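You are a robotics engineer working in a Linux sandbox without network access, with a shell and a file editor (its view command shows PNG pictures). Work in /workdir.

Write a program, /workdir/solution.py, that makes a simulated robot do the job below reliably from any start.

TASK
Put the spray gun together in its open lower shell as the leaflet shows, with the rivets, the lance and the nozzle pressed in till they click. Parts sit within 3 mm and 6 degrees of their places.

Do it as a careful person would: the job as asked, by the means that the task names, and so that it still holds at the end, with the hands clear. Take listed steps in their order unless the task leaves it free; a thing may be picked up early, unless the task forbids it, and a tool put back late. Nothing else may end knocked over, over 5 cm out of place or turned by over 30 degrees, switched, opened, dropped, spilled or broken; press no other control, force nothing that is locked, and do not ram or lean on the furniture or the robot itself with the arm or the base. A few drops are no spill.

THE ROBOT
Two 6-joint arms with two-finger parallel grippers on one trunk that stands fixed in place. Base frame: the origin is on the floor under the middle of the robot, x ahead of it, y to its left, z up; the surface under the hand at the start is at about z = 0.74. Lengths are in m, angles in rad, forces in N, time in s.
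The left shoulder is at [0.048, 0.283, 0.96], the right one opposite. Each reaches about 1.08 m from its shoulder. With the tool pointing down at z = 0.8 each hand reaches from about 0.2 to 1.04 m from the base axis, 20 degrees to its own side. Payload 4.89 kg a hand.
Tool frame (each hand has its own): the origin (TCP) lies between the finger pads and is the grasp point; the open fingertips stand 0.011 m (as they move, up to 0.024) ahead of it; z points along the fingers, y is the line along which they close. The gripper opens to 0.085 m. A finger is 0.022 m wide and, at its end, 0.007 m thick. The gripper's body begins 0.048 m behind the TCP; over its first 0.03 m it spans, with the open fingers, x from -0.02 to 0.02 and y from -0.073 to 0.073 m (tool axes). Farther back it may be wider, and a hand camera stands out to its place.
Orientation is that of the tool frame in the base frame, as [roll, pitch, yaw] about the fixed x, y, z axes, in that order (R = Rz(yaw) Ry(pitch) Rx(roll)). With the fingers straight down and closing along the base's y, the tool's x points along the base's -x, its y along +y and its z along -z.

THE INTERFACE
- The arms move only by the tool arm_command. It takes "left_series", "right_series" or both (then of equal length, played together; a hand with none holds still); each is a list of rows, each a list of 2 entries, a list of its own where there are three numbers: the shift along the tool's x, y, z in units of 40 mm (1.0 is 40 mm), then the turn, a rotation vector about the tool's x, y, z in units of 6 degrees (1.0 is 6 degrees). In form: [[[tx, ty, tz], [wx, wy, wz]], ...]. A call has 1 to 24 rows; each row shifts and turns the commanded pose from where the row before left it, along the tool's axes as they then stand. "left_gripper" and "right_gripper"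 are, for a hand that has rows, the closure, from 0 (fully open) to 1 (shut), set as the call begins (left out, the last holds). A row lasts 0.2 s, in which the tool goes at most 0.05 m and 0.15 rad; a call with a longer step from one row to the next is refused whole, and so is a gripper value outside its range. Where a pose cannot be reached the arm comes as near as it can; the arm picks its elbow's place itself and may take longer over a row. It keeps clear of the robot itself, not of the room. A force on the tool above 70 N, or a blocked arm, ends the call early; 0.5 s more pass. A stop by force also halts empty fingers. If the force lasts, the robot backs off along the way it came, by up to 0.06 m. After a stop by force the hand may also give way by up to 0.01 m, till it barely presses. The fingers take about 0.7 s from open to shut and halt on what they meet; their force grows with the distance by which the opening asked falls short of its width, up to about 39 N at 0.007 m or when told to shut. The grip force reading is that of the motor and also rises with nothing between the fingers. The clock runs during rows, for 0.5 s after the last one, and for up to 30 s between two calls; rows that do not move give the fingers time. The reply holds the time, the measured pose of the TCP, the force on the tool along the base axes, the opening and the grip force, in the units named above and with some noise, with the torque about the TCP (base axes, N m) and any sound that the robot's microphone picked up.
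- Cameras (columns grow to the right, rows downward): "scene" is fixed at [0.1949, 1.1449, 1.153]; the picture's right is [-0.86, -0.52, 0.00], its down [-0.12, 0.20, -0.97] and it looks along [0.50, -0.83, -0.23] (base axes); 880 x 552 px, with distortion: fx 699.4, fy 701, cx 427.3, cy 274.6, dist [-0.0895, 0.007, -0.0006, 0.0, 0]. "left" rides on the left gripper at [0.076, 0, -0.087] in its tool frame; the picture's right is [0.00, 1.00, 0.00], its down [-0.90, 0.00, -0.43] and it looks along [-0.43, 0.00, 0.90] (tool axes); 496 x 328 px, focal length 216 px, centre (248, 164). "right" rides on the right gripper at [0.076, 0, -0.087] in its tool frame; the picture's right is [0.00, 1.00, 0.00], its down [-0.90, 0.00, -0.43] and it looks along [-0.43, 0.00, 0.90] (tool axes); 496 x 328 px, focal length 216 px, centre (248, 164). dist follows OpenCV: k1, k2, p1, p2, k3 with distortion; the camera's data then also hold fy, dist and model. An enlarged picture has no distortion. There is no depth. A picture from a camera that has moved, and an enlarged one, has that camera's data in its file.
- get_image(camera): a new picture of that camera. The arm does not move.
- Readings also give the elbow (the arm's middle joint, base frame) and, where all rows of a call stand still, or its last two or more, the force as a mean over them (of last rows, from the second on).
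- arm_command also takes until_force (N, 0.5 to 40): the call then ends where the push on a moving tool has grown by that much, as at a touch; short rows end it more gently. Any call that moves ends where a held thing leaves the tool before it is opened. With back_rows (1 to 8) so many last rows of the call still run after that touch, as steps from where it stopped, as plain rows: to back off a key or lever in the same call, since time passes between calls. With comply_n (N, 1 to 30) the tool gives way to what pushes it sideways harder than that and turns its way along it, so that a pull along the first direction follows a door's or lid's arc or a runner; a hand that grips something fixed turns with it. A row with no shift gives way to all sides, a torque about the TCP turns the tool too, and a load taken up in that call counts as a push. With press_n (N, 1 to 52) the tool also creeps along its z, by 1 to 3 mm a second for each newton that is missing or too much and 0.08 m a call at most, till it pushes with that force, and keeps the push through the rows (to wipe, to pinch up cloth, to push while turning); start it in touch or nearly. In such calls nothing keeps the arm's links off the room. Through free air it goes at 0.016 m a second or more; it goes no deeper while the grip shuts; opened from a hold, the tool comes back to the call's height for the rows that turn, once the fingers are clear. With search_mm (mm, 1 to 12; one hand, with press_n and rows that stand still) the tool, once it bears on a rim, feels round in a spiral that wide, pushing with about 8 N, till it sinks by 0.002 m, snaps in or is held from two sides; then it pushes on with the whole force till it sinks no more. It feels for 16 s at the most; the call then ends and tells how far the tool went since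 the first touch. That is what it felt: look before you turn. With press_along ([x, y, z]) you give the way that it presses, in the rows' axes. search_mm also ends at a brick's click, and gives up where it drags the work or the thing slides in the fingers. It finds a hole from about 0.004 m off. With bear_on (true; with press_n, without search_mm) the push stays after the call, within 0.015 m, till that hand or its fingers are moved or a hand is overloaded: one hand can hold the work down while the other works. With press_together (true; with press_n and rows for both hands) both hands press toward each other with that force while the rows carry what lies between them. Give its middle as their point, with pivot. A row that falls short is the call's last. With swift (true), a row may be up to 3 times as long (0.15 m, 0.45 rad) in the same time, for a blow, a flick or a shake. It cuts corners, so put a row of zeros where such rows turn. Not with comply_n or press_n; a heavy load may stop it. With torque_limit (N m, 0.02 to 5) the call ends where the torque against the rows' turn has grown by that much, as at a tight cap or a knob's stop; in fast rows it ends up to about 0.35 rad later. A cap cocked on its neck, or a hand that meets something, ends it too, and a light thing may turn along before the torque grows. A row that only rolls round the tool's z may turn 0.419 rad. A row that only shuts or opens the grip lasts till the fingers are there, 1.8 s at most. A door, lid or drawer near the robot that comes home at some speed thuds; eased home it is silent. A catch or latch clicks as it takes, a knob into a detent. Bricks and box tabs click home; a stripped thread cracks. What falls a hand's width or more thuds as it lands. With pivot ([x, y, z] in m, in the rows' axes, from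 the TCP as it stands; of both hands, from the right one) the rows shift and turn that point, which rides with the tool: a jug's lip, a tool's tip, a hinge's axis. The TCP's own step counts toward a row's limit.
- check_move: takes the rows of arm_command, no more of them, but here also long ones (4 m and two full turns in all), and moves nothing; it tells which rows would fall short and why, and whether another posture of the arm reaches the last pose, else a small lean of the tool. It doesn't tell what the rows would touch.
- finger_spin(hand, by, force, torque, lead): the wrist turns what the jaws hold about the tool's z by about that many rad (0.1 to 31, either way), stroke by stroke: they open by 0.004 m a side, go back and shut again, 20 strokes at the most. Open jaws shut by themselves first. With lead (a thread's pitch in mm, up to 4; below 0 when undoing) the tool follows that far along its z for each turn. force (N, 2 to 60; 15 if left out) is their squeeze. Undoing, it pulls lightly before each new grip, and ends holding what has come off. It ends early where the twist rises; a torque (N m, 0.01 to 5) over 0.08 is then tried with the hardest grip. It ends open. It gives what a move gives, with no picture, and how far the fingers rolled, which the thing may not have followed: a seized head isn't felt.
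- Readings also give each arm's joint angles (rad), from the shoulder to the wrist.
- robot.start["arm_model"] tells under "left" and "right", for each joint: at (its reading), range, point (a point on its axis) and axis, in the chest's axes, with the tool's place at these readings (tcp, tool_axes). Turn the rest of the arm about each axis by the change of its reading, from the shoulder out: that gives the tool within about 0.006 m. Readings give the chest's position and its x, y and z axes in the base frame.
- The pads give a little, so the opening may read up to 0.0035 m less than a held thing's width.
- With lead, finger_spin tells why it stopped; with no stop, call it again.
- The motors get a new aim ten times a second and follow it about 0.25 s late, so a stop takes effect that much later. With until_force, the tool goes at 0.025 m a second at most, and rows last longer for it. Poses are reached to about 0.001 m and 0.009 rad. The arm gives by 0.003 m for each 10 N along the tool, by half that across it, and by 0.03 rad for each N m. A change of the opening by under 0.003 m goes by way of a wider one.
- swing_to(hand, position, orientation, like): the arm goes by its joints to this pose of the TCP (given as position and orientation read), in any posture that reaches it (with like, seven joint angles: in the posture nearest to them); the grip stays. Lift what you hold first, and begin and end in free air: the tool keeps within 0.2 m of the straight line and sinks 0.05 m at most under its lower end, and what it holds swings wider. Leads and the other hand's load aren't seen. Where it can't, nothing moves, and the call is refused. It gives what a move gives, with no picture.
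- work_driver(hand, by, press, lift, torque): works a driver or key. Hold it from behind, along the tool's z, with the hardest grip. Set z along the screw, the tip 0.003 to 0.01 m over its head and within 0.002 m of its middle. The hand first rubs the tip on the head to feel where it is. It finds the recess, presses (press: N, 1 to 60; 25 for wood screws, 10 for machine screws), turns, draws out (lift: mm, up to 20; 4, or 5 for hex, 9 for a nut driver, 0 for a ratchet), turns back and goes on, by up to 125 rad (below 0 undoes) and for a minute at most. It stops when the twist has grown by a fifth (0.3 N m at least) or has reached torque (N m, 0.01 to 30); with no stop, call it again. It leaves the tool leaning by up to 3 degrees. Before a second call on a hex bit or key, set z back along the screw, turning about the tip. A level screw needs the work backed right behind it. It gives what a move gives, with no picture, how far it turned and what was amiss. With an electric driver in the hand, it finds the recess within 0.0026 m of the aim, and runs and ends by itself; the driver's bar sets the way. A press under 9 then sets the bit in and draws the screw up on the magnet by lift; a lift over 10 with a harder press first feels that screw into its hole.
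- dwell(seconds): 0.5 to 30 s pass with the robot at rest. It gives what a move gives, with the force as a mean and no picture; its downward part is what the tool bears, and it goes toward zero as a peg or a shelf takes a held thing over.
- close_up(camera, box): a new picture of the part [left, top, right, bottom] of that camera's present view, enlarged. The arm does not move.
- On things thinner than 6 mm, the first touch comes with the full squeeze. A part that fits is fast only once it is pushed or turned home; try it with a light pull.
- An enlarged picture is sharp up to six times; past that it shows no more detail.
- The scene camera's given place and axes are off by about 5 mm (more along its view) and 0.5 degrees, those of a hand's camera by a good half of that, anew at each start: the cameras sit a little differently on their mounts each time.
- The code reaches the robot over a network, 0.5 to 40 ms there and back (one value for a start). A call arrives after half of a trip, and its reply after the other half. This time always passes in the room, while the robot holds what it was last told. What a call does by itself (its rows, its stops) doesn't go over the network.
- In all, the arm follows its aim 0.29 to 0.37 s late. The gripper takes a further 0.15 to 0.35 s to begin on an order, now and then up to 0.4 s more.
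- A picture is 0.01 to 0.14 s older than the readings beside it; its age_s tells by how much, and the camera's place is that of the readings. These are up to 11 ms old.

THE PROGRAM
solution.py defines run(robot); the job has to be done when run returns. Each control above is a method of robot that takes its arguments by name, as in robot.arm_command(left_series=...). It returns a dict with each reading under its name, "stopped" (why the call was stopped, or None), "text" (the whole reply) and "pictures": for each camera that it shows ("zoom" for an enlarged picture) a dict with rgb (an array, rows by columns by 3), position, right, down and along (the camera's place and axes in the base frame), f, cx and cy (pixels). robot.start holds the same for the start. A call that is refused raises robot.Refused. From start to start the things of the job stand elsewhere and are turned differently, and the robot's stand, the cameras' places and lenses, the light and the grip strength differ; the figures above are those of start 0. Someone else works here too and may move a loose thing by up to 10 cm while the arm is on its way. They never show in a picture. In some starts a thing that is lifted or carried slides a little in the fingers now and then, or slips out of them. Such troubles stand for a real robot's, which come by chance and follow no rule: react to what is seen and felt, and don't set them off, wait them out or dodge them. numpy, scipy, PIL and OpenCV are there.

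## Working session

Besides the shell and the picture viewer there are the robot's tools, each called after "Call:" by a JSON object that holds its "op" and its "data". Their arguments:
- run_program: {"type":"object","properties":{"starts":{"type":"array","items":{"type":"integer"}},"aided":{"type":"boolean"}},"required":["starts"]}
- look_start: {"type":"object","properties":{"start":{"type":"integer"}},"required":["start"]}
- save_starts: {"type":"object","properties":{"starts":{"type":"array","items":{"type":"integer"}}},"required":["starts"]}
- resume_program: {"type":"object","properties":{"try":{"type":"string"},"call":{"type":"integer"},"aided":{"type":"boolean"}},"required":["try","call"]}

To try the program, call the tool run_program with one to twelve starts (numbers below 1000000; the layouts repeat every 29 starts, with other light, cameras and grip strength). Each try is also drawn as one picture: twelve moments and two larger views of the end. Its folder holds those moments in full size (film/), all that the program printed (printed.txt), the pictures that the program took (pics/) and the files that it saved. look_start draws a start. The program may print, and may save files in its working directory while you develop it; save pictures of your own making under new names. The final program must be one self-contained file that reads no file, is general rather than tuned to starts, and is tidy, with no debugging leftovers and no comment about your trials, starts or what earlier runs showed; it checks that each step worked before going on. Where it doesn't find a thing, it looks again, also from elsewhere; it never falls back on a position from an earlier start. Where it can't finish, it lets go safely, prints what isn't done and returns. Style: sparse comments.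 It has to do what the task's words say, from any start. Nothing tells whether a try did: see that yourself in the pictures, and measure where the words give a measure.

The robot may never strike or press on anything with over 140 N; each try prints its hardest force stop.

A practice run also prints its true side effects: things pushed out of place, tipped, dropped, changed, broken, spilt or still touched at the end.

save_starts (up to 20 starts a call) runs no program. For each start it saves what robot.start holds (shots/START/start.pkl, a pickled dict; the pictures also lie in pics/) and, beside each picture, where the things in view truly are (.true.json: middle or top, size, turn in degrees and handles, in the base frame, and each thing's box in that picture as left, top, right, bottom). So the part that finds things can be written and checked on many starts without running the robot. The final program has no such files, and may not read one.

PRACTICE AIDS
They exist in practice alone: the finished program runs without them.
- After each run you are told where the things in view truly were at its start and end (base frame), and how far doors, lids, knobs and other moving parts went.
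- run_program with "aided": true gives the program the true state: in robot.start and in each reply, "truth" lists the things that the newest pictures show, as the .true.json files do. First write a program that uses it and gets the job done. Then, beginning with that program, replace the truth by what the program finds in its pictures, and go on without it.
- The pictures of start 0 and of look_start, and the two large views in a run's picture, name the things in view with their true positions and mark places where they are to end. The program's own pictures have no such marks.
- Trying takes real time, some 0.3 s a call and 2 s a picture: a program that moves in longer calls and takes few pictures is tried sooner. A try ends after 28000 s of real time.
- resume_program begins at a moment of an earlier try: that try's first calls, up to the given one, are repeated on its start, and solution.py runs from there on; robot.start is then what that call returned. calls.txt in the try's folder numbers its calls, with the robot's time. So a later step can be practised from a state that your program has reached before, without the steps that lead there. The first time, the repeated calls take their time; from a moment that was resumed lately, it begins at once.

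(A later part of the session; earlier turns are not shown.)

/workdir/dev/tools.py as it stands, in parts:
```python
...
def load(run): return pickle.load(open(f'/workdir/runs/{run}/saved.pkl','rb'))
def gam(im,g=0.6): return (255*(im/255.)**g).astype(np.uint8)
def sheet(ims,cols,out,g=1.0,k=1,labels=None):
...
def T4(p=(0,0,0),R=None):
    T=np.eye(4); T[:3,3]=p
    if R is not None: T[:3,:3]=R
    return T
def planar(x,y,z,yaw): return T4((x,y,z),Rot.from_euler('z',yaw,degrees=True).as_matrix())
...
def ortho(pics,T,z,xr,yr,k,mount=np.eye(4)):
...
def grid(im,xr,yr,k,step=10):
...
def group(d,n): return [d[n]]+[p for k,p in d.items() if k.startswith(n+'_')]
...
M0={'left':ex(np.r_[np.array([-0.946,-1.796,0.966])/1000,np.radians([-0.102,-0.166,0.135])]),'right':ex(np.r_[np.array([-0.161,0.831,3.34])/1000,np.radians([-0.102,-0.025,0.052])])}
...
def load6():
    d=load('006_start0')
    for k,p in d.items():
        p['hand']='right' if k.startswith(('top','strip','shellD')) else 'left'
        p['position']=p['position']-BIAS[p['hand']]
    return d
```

View /workdir/pics/s1.png

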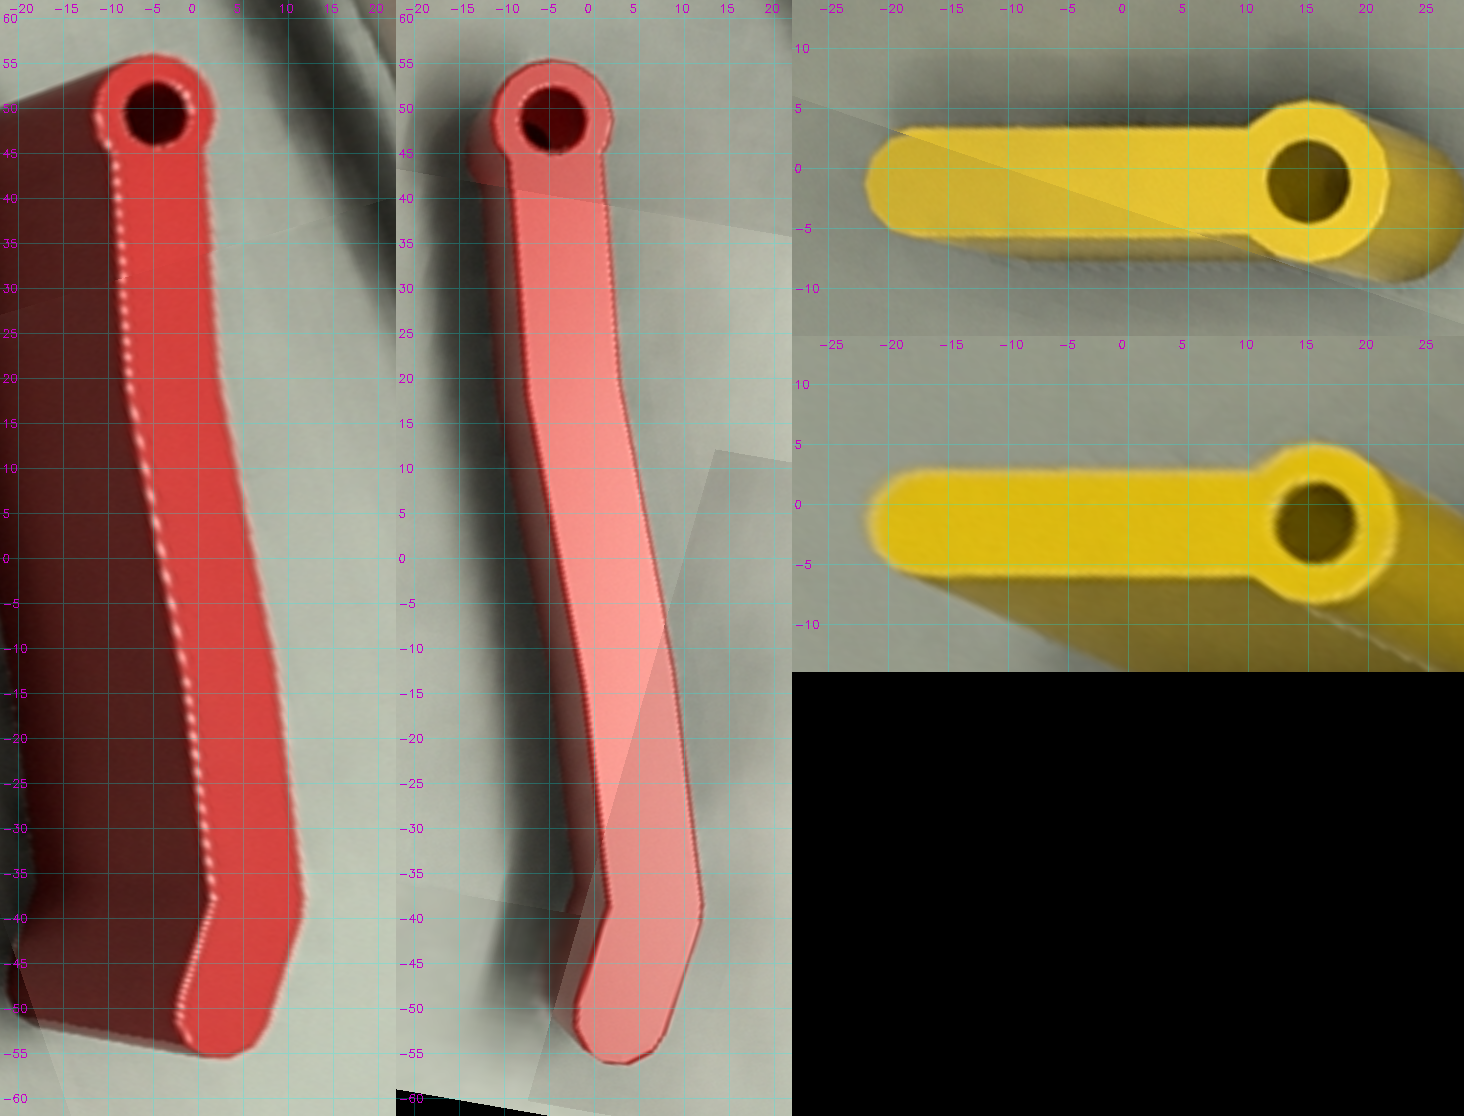

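View /workdir/pics/s2.png

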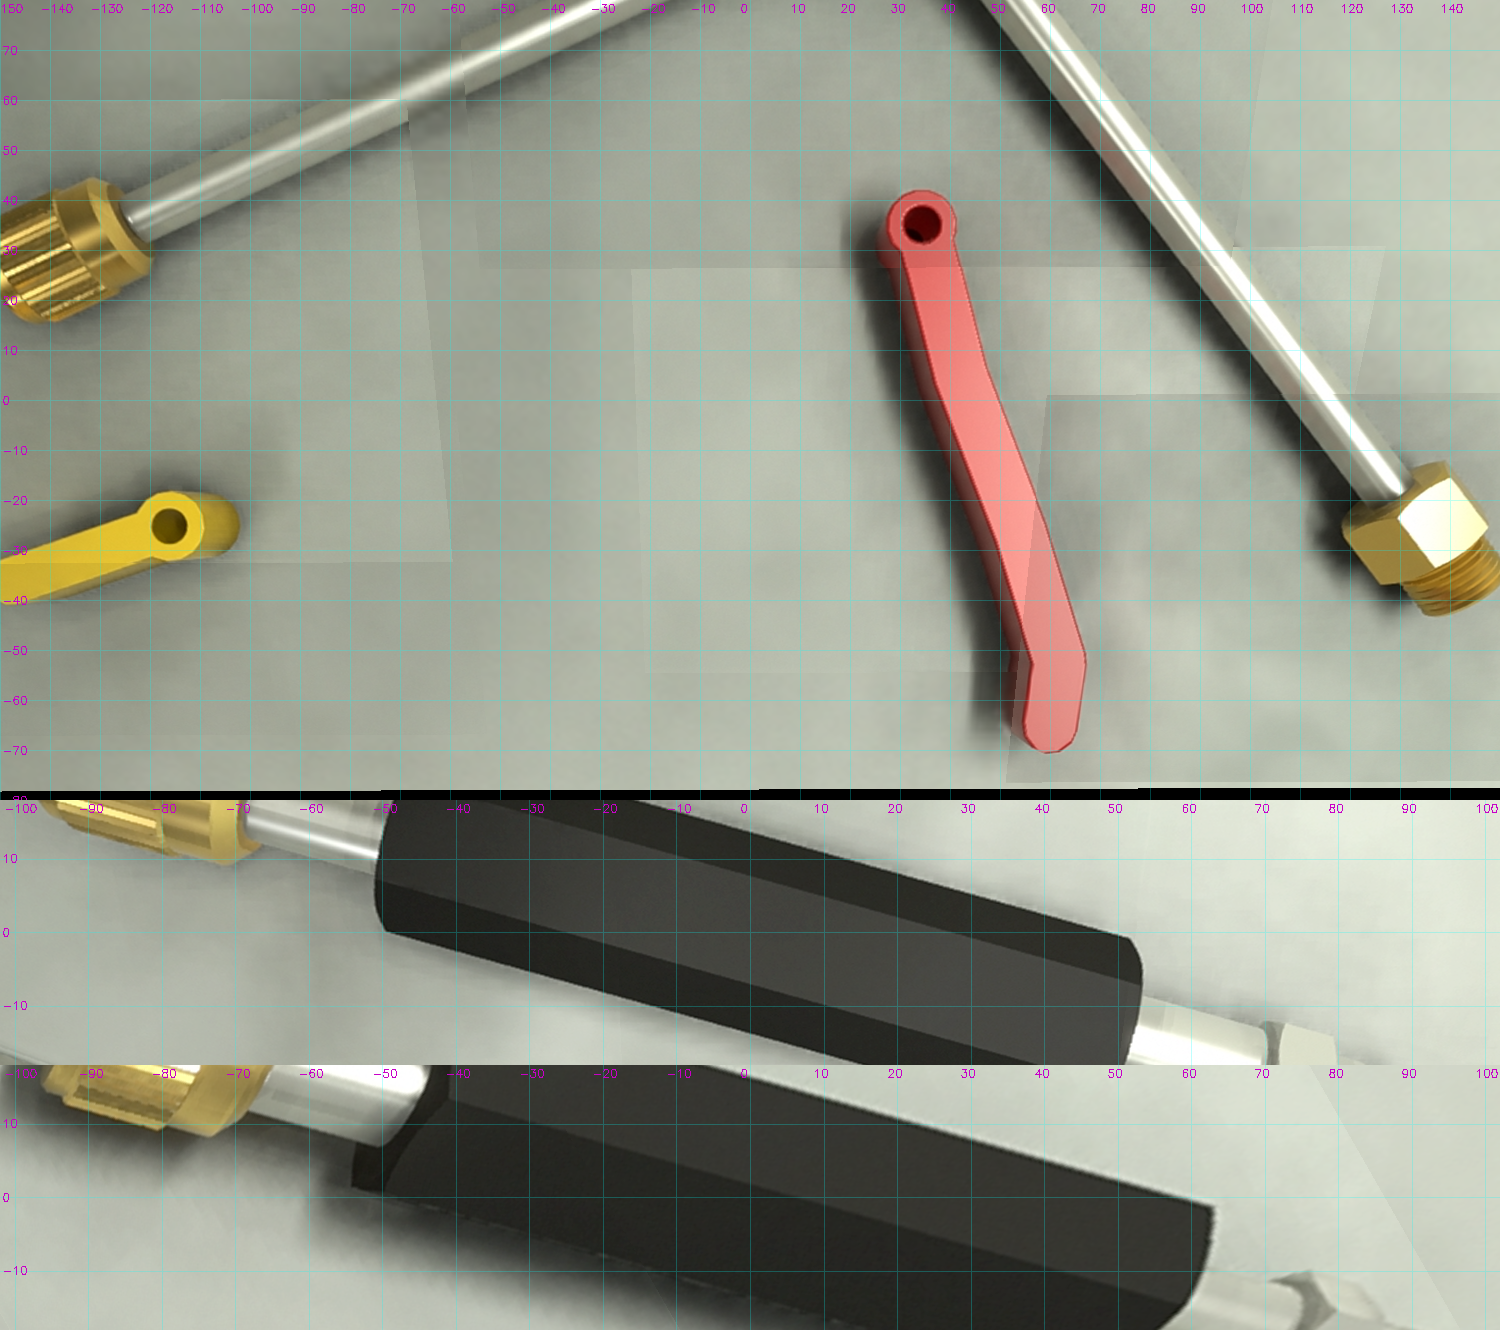

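```bash
cd /workdir; python3 -c "
import sys; sys.path.insert(0,'dev')
from tools import *
d=load6()
M=M0['left']
xr=(-135,135);yr=(-105,105)
b=grid(ortho(group(d,'pipeA'),planar(.789,.301,.74,-66.7),11,xr,yr,5.4,M),xr,yr,5.4,10)
xr=(-102,102);yr=(-18,18)
l=[grid(gam(ortho(group(d,n),planar(.638,.007,.74,-84.7),11.5,xr,yr,1458.5/204,M),.8),xr,yr,1458.5/204,10)[:,:1458] for n in ['lanceA']]
sheet([np.vstack([b[:,:1458]]+l)],1,'s2.png')
M=M0['right']
xr=(-25,25);yr=(-16,16)
a=grid(ortho([d['stripA_3']],planar(.93,-.338,.74,-90),33,xr,yr,14,M),xr,yr,14,5)
b=grid(ortho([d['stripA_2']],planar(.93,-.281,.74,-90),36,xr,yr,14,M),xr,yr,14,5)
V=T4([.93,-.281,.76],np.array([[0,-1,0],[0,0,1],[-1,0,0]]).T)
c=grid(ortho([d['stripB_2']],V,0,xr,(-8,24),14,M),xr,(-8,24),14,5)
V=T4([.93,-.338,.773],np.array([[0,-1,0],[0.7,0,.714],[-.714,0,0.7]]).T)
e=grid(ortho([d['stripB_3']],V,0,xr,yr,14,M),xr,yr,14,5)
sheet([a,b,e,c],2,'s1.png')
"
```

```text
(no output)
```

View /workdir/pics/s2.png

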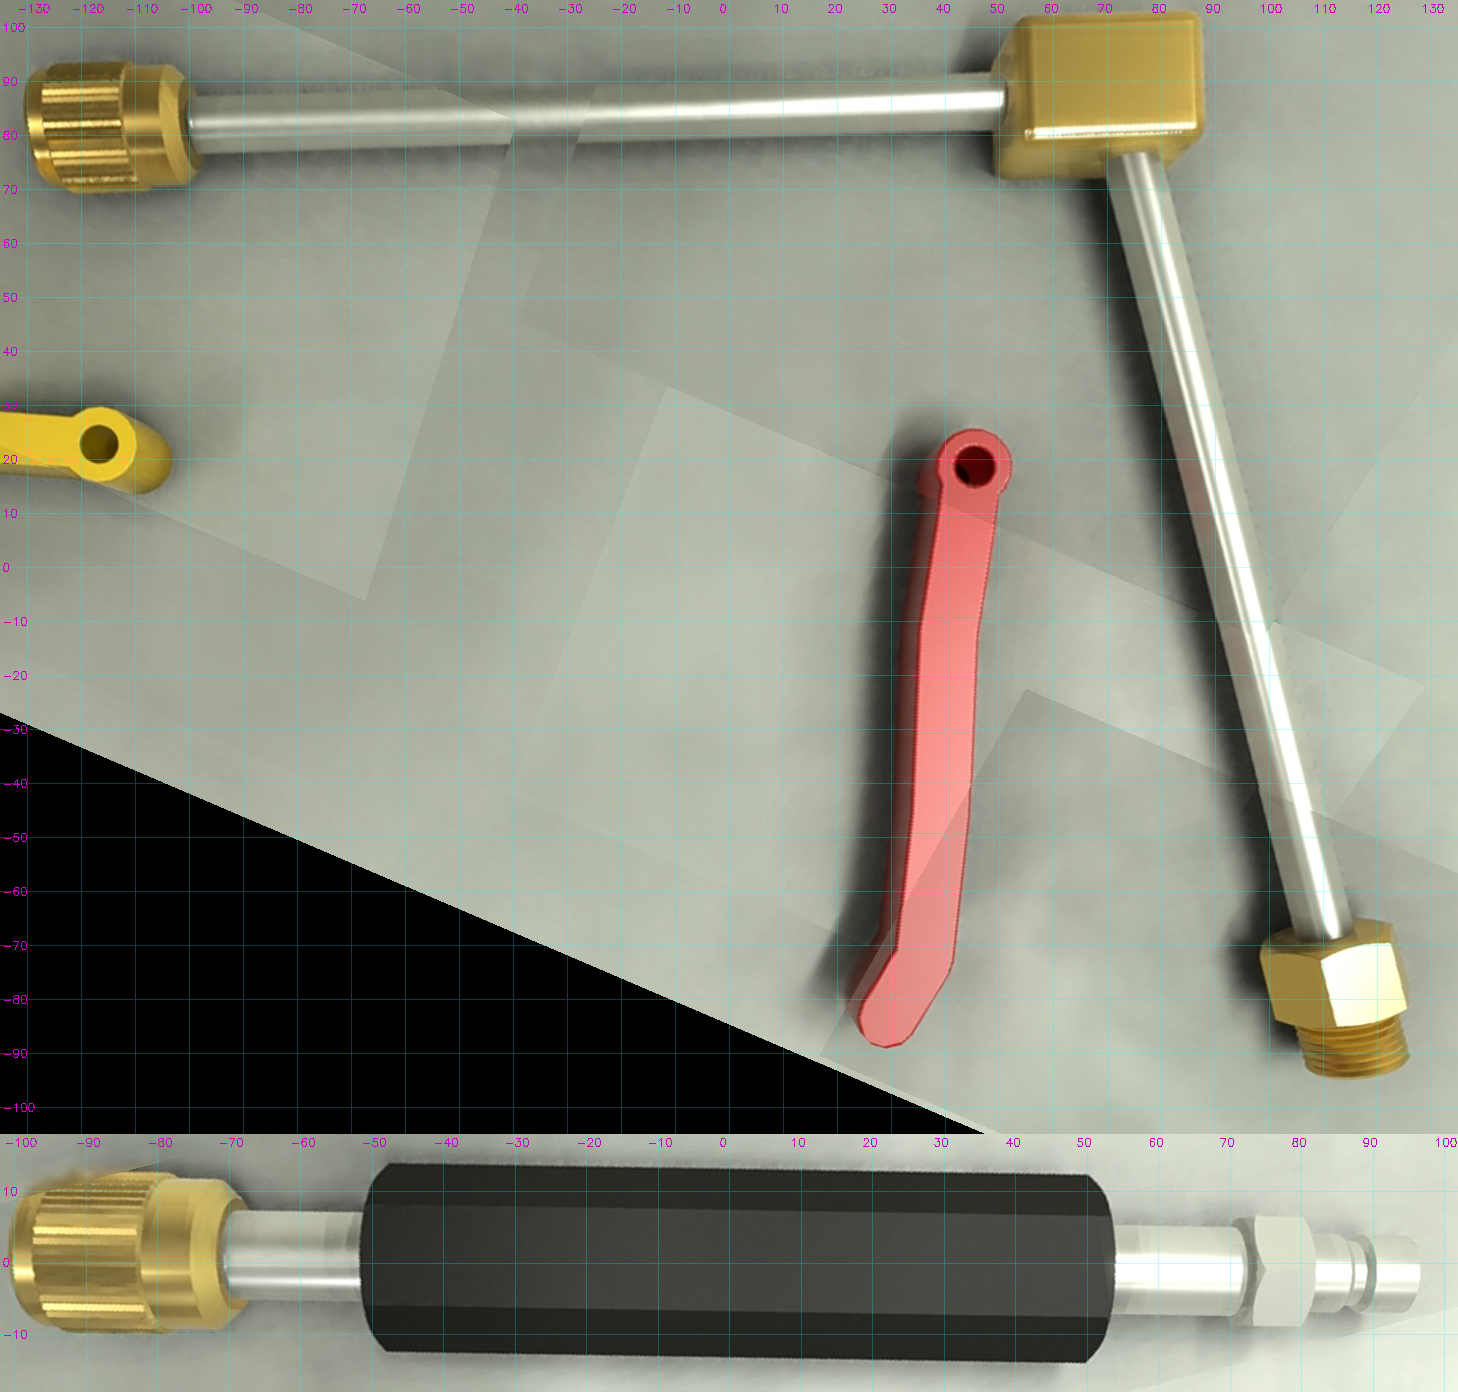

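View /workdir/pics/s1.png

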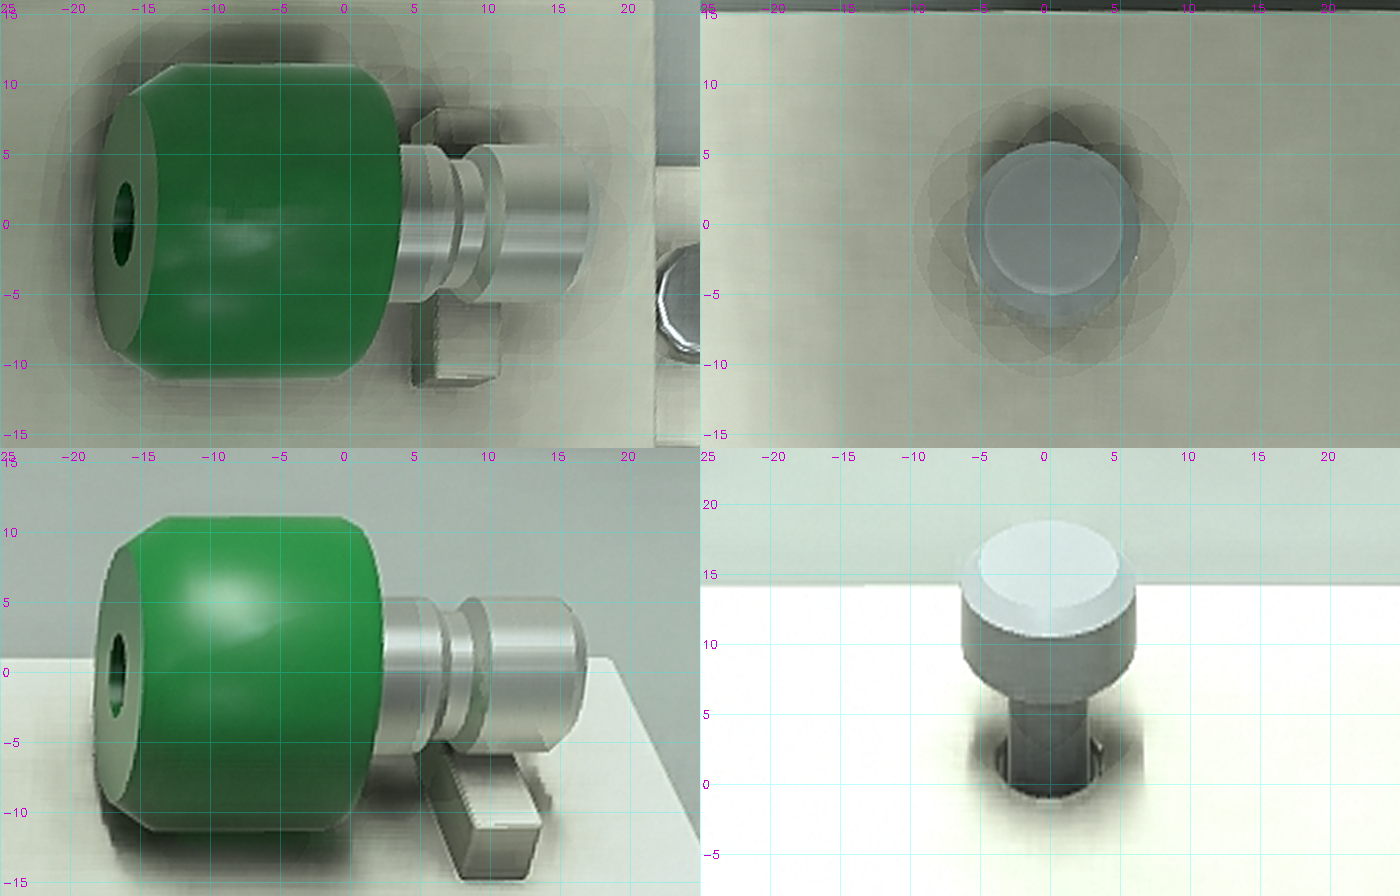

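```bash
cd /workdir; cat > dev/p0_head.py <<'E'
"""Assembles the spray gun: pipe, trigger lock, trigger, top shell, five rivets, lance, nozzle.

Parts are found by colour and outline in the hand cameras' pictures, then measured by fitting
their edges. Poses are 4x4 matrices in metres; the parts' drawings are in millimetres.
"""
import cv2
import numpy as np
from scipy.spatial.transform import Rotation

MM = 0.001
DEG = np.pi / 180
UP = np.array([0.0, 0.0, 1.0])
inv = np.linalg.inv
norm = np.linalg.norm


# ---------------------------------------------------------------- geometry

def pose(position=(0, 0, 0), axes=None):
    T = np.eye(4)
    T[:3, 3] = position
    if axes is not None:
        T[:3, :3] = axes
    return T


def turn(vector):
    return pose(axes=Rotation.from_rotvec(vector).as_matrix())


def shift(x=0.0, y=0.0, z=0.0):
    return pose((x, y, z))


def rx(a):
    return turn((a, 0, 0))


def ry(a):
    return turn((0, a, 0))


def rz(a):
    return turn((0, 0, a))


def from_twist(x):
    return pose(x[:3]) @ turn(x[3:])


def to_twist(T):
    return np.r_[T[:3, 3], Rotation.from_matrix(T[:3, :3]).as_rotvec()]


def apply(T, points):
    return np.asarray(points, float) @ T[:3, :3].T + T[:3, 3]


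def unit(v):
    return np.asarray(v, float) / np.maximum(norm(v, axis=-1, keepdims=True), 1e-12)


def frame(position, z, x):
    """The pose with its z along z and its x as near to x as can be."""
    z = unit(z)
    y = unit(np.cross(z, x))
    return pose(position, np.column_stack([np.cross(y, z), y, z]))


def heading(T):
    return np.arctan2(T[1, 0], T[0, 0])


def wrap(a):
    return (a + np.pi) % (2 * np.pi) - np.pi


def between(A, B, share):
    step = to_twist(inv(A) @ B)
    return A @ from_twist(share * step)


def gap(A, B):
    step = to_twist(inv(A) @ B)
    return norm(step[:3]), norm(step[3:])

E
cat > dev/p1_shape.py <<'E'

# ---------------------------------------------------------------- part models

TABLE, BLACK, HOLE, STEEL, GREY, RED, YELLOW, GREEN, FINGER = range(9)
ALONG_X = ry(np.pi / 2)


class Shape:
    """Flat faces and the edges between them, given in mm."""

    def __init__(self):
        self.faces, self.stuff, self.edge_list = [], [], []

    def face(self, loops, stuff, place):
        self.faces.append([apply(place, np.asarray(loop, float) * MM) for loop in loops])
        self.stuff.append(stuff)
        return len(self.faces) - 1

    def edge(self, a, b, one, other, place, weight):
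        self.edge_list.append((*apply(place, np.array([a, b]) * MM), one, other, weight))

    def prism(self, loops, z0, z1, stuff, place=np.eye(4), bore=None, foot=1.0):
        """The first loop is the outline, the others are openings; foot weighs the lower edges."""
        loops = [np.asarray(loop, float) for loop in loops]
        loops = [loop if (cv2.contourArea(np.float32(loop), True) > 0) == (i == 0) else loop[::-1]
                 for i, loop in enumerate(loops)]
        low, high = ([np.c_[loop, np.full(len(loop), z)] for loop in loops] for z in (z0, z1))
        top = self.face(high, stuff, place)
        bottom = self.face([loop[::-1] for loop in low], stuff, place)
        for k, (a, b) in enumerate(zip(low, high)):
            wall = bore if k and bore is not None else stuff
            walls = [self.face([[a[i - 1], a[i], b[i], b[i - 1]]], wall, place) for i in range(len(a))]
            for i, side in enumerate(walls):
                self.edge(b[i - 1], b[i], top, side, place, 1.0)
                self.edge(a[i - 1], a[i], bottom, side, place, foot)
                self.edge(a[i - 1], b[i - 1], walls[i - 1], side, place, 1.0)
        return self

    def loft(self, rings, stuff, place=np.eye(4), weight=1.0):
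        """A closed body through rings that run anticlockwise about a rising z."""
        band = [self.face([rings[0][::-1]], stuff, place)] * len(rings[0])
        for a, b in zip(rings, rings[1:]):
            walls = [self.face([[a[i - 1], a[i], b[i], b[i - 1]]], stuff, place) for i in range(len(a))]
            for i, side in enumerate(walls):
                self.edge(a[i - 1], a[i], band[i], side, place, weight)
                self.edge(a[i - 1], b[i - 1], walls[i - 1], side, place, weight)
            band = walls
        cap = self.face([rings[-1]], stuff, place)
        for i, side in enumerate(band):
            self.edge(rings[-1][i - 1], rings[-1][i], side, cap, place, weight)
        return self

    def lathe(self, profile, stuff, place=np.eye(4), sides=24, weight=1.0):
        rings = [np.c_[circle(0, 0, r, sides), np.full(sides, z)] for z, r in profile]
        return self.loft(rings, stuff, place, weight)

    def patch(self, outline, z, stuff, place=np.eye(4), weight=1.0):
        ring = np.c_[outline, np.full(len(outline), z + 0.05)]
        face = self.face([ring], stuff, place)
        for i in range(len(ring)):
            self.edge(ring[i - 1], ring[i], face, face, place, weight)
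        return self

    def done(self):
        self.stuff = np.array(self.stuff)
        self.normals = unit([np.cross(f[0], np.roll(f[0], -1, 0)).sum(0) for f in self.faces])
        self.anchors = np.array([f[0][0] for f in self.faces])
        self.corners = np.concatenate([loop for f in self.faces for loop in f])
        self.following = np.concatenate([np.roll(loop, -1, 0) for f in self.faces for loop in f])
        self.owner = np.concatenate([np.full(len(loop), i) for i, f in enumerate(self.faces) for loop in f])
        self.a, self.b, self.one, self.other, self.weight = map(np.array, zip(*self.edge_list))
        self.middle = (self.corners.min(0) + self.corners.max(0)) / 2
        return self


def circle(x, y, r, sides=24):
    a = np.arange(sides) * 2 * np.pi / sides
    return np.c_[x + r * np.cos(a), y + r * np.sin(a)]


def box(x0, x1, y0, y1):
    return np.array([(x0, y0), (x1, y0), (x1, y1), (x0, y1)], float)


def arc(x, y, r, start, end, count):
    a = np.linspace(start, end, count) * DEG
    return list(np.c_[x + r * np.cos(a), y + r * np.sin(a)])


def at_mm(x, y, z=0.0):
    return shift(x * MM, y * MM, z * MM)

E
cat > dev/p3_fit.py <<'E'

# ---------------------------------------------------------------- fitting models to pictures

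CAMERA = frame((0.076, 0, -0.087), (-0.4293, 0, 0.9032), (0, 1, 0))
FOCAL, WIDTH, HEIGHT = 215.64, 496, 328
BRIGHT, REDNESS, YELLOWNESS, GREENNESS = range(4)
CHANNELS = np.float32([[1 / 3, 1 / 3, 1 / 3], [1, -0.5, -0.5], [0.5, 0.5, -1], [-0.7, 1, -0.3]])
HUE = {RED: REDNESS, YELLOW: YELLOWNESS, GREEN: GREENNESS}
SHADE = {HOLE: 0, BLACK: 1}


class Lens:
    """How a hand's camera sits on the tool, and the gains that make its table grey."""

    def __init__(self):
        self.mount = CAMERA.copy()
        self.gains = np.ones(3, np.float32)


class View:
    def __init__(self, picture, tool, opening, lens):
        self.rgb = picture['rgb']
        self.f, self.centre = picture['f'], np.array([picture['cx'], picture['cy']]) - 0.5
        self.tool, self.opening, self.lens = tool, opening, lens
        self.blurred = {}

    @property
    def camera(self):
        return self.tool @ self.lens.mount

    def pixels(self, seen):
        return self.centre + self.f * seen[..., :2] / np.maximum(seen[..., 2:], 0.005)

    def project(self, points):
        return self.pixels(apply(inv(self.camera), points))

    def rays(self, pixels):
        return np.concatenate([(pixels - self.centre) / self.f, np.ones_like(pixels[..., :1])], -1)

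    def inside(self, pixels, margin):
        return ((pixels > margin) & (pixels < np.array(self.rgb.shape[1::-1]) - 1 - margin)).all(-1)

    def channels(self, blur):
        if blur not in self.blurred:
            image = (self.rgb * self.lens.gains) @ CHANNELS.T
            self.blurred[blur] = cv2.GaussianBlur(image, (0, 0), blur)
        return self.blurred[blur]


class Body:
    """A shape at a pose: in the base frame, or in the tool frame of the hand whose lens is given."""

    def __init__(self, shape, T, held_by=None):
        self.shape, self.T, self.held_by = shape, T, held_by

    def seen_from(self, view):
        return inv(view.lens.mount if self.held_by is view.lens else view.camera) @ self.T


class Scenery:
    """The faces that a view sees from the front."""

    def __init__(self, view, bodies):
        self.view = view
        starts, ends, owner, planes, stuff = [], [], [], [], []
        count = 0
        for body in bodies:
            s, T = body.shape, body.seen_from(view)
            normals = s.normals @ T[:3, :3].T
            offset = (normals * apply(T, s.anchors)).sum(1)
            front = offset < -1e-7
            keep = front[s.owner]
            starts.append(view.pixels(apply(T, s.corners[keep])))
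            ends.append(view.pixels(apply(T, s.following[keep])))
            owner.append(count + (np.cumsum(front) - 1)[s.owner[keep]])
            planes.append(normals[front] / offset[front, None])
            stuff.append(s.stuff[front])
            count += front.sum()
        self.a, self.b = np.float32(np.concatenate(starts)), np.float32(np.concatenate(ends))
        self.first = np.flatnonzero(np.diff(np.concatenate(owner), prepend=-1))
        self.planes, self.stuff = np.concatenate(planes), np.concatenate(stuff)

    def nearest(self, pixels):
        """The depth and the stuff of the nearest face at each pixel."""
        u, v = np.float32(pixels).T[:, :, None]
        a, d = self.a, self.b - self.a
        slope = d[:, 0] / np.where(d[:, 1] == 0, np.float32(1), d[:, 1])
        crossed = ((a[:, 1] > v) != (self.b[:, 1] > v)) & (u < a[:, 0] + (v - a[:, 1]) * slope)
        nearness = np.logical_xor.reduceat(crossed, self.first, 1) * (self.view.rays(pixels) @ self.planes.T)
        best = nearness.max(1)
        return 1 / np.maximum(best, 1e-3), np.where(best > 0, self.stuff[nearness.argmax(1)], TABLE)


def contrast(ahead, behind):
    """The channel that shows an edge between two stuffs, and its sign (0: either); None if there is none."""
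    if ahead == behind or FINGER in (ahead, behind):
        return None
    if HOLE not in (ahead, behind):
        for stuff, sign in ((ahead, 1), (behind, -1)):
            if stuff in HUE:
                return HUE[stuff], sign
    return BRIGHT, np.sign(SHADE.get(ahead, 2) - SHADE.get(behind, 2))


CONTRAST = np.array([[contrast(a, b) or (-1, 0) for b in range(9)] for a in range(9)])


def outline_samples(view, body, scenery, spacing):
    """Points on the body's visible edges: in its frame, in the picture, their normals, contrast and weight."""
    s, T = body.shape, body.seen_from(view)
    front = ((s.normals @ T[:3, :3].T) * apply(T, s.anchors)).sum(1) < 0
    marked = (s.one == s.other) | (s.stuff[s.one] != s.stuff[s.other])
    use = (front[s.one] != front[s.other]) | (marked & front[s.one])
    use &= (apply(T, s.a)[:, 2] > 0.02) & (apply(T, s.b)[:, 2] > 0.02) & (s.weight > 0)
    a, b = s.a[use], s.b[use]
    run = view.pixels(apply(T, b)) - view.pixels(apply(T, a))
    length = np.minimum(norm(run, axis=1), 3000) + 1e-9
    total = np.cumsum(length)
    marks = np.arange(spacing / 2, total[-1] if len(total) else 0, spacing)
    k = np.searchsorted(total, marks)
    points = b[k] + (a[k] - b[k]) * ((total[k] - marks) / length[k])[:, None]
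    seen = apply(T, points)
    pixels = view.pixels(seen)
    keep = view.inside(pixels, 5)
    keep[keep] = scenery.nearest(pixels[keep])[0] > seen[keep, 2] - 0.4 * MM
    points, pixels, k = points[keep], pixels[keep], k[keep]
    normals = unit(run[k][:, ::-1] * [1, -1])
    kind = CONTRAST[scenery.nearest(pixels + 1.5 * normals)[1], scenery.nearest(pixels - 1.5 * normals)[1]]
    keep = kind[:, 0] >= 0
    return points[keep], pixels[keep], normals[keep], kind[keep], s.weight[use][k][keep]


def find_edges(view, pixels, normals, kind, reach):
    """How far along each normal the picture's edge lies (px), and how strong it is."""
    blur = 0.7 if reach < 8 else 1.3
    steps = np.arange(-int(reach) - 2, int(reach) + 3)
    line = pixels[:, None] + steps[:, None] * normals[:, None]
    aside = 1.5 * normals[:, None, ::-1] * [1, -1]
    profile = sum(cv2.remap(view.channels(blur), np.float32(line + k * aside), None, cv2.INTER_LINEAR,
                            borderMode=cv2.BORDER_REPLICATE) for k in (-1, 0, 1)) / 3
    rows = np.arange(len(pixels))
    profile = profile[rows, :, kind[:, 0]]
    slope = (profile[:, 2:] - profile[:, :-2]) * blur
    slope = np.where(kind[:, 1:] == 0, abs(slope), slope * kind[:, 1:])
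    left, mid, right = slope[:, :-2], slope[:, 1:-1], slope[:, 2:]
    merit = np.where((mid >= left) & (mid > right), np.maximum(mid, 0), 0)
    best = (merit * np.exp(-0.5 * (steps[2:-2] / (0.7 * reach)) ** 2)).argmax(1)
    left, mid, right = left[rows, best], mid[rows, best], right[rows, best]
    fine = np.clip(0.5 * (left - right) / np.minimum(left - 2 * mid + right, -1e-6), -0.5, 0.5)
    return steps[2:-2][best] + fine, merit[rows, best]


class Matches:
    """Edge points of one body paired with edges in one view."""

    def __init__(self, view, body, scenery, reach, spacing):
        self.view, self.body = view, body
        self.points, pixels, self.normals, kind, self.weight = outline_samples(view, body, scenery, spacing)
        self.count = len(pixels)
        if self.count:
            depth = np.median(apply(body.seen_from(view), self.points)[:, 2])
            self.pixel = depth / view.f
            offset, strength = find_edges(view, pixels, self.normals, kind, np.clip(reach / self.pixel, 2, 60))
            self.target = pixels + offset[:, None] * self.normals
            self.trust = strength ** 2 / (strength ** 2 + 8.0 ** 2)

    def errors(self):
        """Distances (m) to the matched edges, and their slopes by the body's pose and by the camera's mount."""
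        T = self.body.seen_from(self.view)
        seen = apply(T, self.points)
        error = ((self.view.pixels(seen) - self.target) * self.normals).sum(1) * seen[:, 2] / self.view.f
        slope = np.c_[self.normals, -(self.normals * seen[:, :2]).sum(1) / seen[:, 2]]
        local = slope @ T[:3, :3]
        return error, np.c_[local, np.cross(self.points, local)], -np.c_[slope, np.cross(seen, slope)]


def fit(views, free, others=(), reach=(4, 2, 1, 0.6), lenses=(), spacing=6):
    """Moves the free bodies, given as (body, spread about its present pose), and the lenses' mounts
    till the models' edges lie on the pictures'. Returns the share of each body's edges that then agree."""
    bodies = [body for body, _ in free]
    homes = [body.T.copy() for body in bodies] + [CAMERA] * len(lenses)
    spread = np.concatenate([s for _, s in free] + [[4 * MM] * 3 + [0.5 * DEG] * 3] * len(lenses))
    matches = []
    for width in reach:
        matches = []
        for view in views:
            scenery = Scenery(view, bodies + list(others) + [Body(finger_shape(view.opening), np.eye(4), view.lens)])
            matches += [Matches(view, body, scenery, width * MM, spacing) for body in bodies]
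        matches = [m for m in matches if m.count]
        for share in (0.6, 0.4, 0.25, 0.2):
            now = [body.T for body in bodies] + [lens.mount for lens in lenses]
            H = np.diag(spread ** -2.0)
            g = H @ np.concatenate([to_twist(inv(home) @ T) for home, T in zip(homes, now)])
            for m in matches:
                error, by_body, by_mount = m.errors()
                J = np.zeros((m.count, len(spread)))
                k = 6 * bodies.index(m.body)
                J[:, k:k + 6] = by_body
                if m.view.lens in lenses:
                    k = 6 * (len(bodies) + lenses.index(m.view.lens))
                    J[:, k:k + 6] = by_mount
                scale = max(share * width * MM, 0.5 * m.pixel)
                w = m.weight * m.trust / (1 + (error / scale) ** 2) ** 2 / (1.5 * m.pixel + 0.3 * MM) ** 2
                H += J.T @ (J * w[:, None])
                g += J.T @ (w * error)
            step = -np.linalg.solve(H, g).reshape(-1, 6)
            for body, x in zip(bodies, step):
                body.T = body.T @ from_twist(x)
            for lens, x in zip(lenses, step[len(bodies):]):
                lens.mount = lens.mount @ from_twist(x)
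    return [agreement([m for m in matches if m.body is body]) for body in bodies]


def agreement(matches):
    hits = sum((m.weight * (abs(m.errors()[0]) < 0.2 * MM + 0.7 * m.pixel) * (m.trust > 0.2)).sum() for m in matches)
    return hits / (sum(m.weight.sum() for m in matches) + 5)

E
cat >> dev/tools.py <<'E'
E
python3 -c "
import sys; sys.path.insert(0,'dev')
from tools import *
d=load('007_start0')
n=['left0a','leftg0.3','leftg0.6','leftg0.8','leftg0.9','leftg1.0']
sheet([d[i]['rgb'] for i in n],3,'s1.png',0.6,labels=n)
d=load6()
xr=(-115,115);yr=(30,98)
M=M0['left']
a=[grid(gam(ortho(group(d,g),planar(.848,.013,.74,-90),16,xr,yr,6,M0['right' if g=='shellD' else 'left']),.5),xr,yr,6) for g in ('shellA','shellB','shellD')]
sheet(a,1,'s2.png')
"
```

```text
(no output)
```

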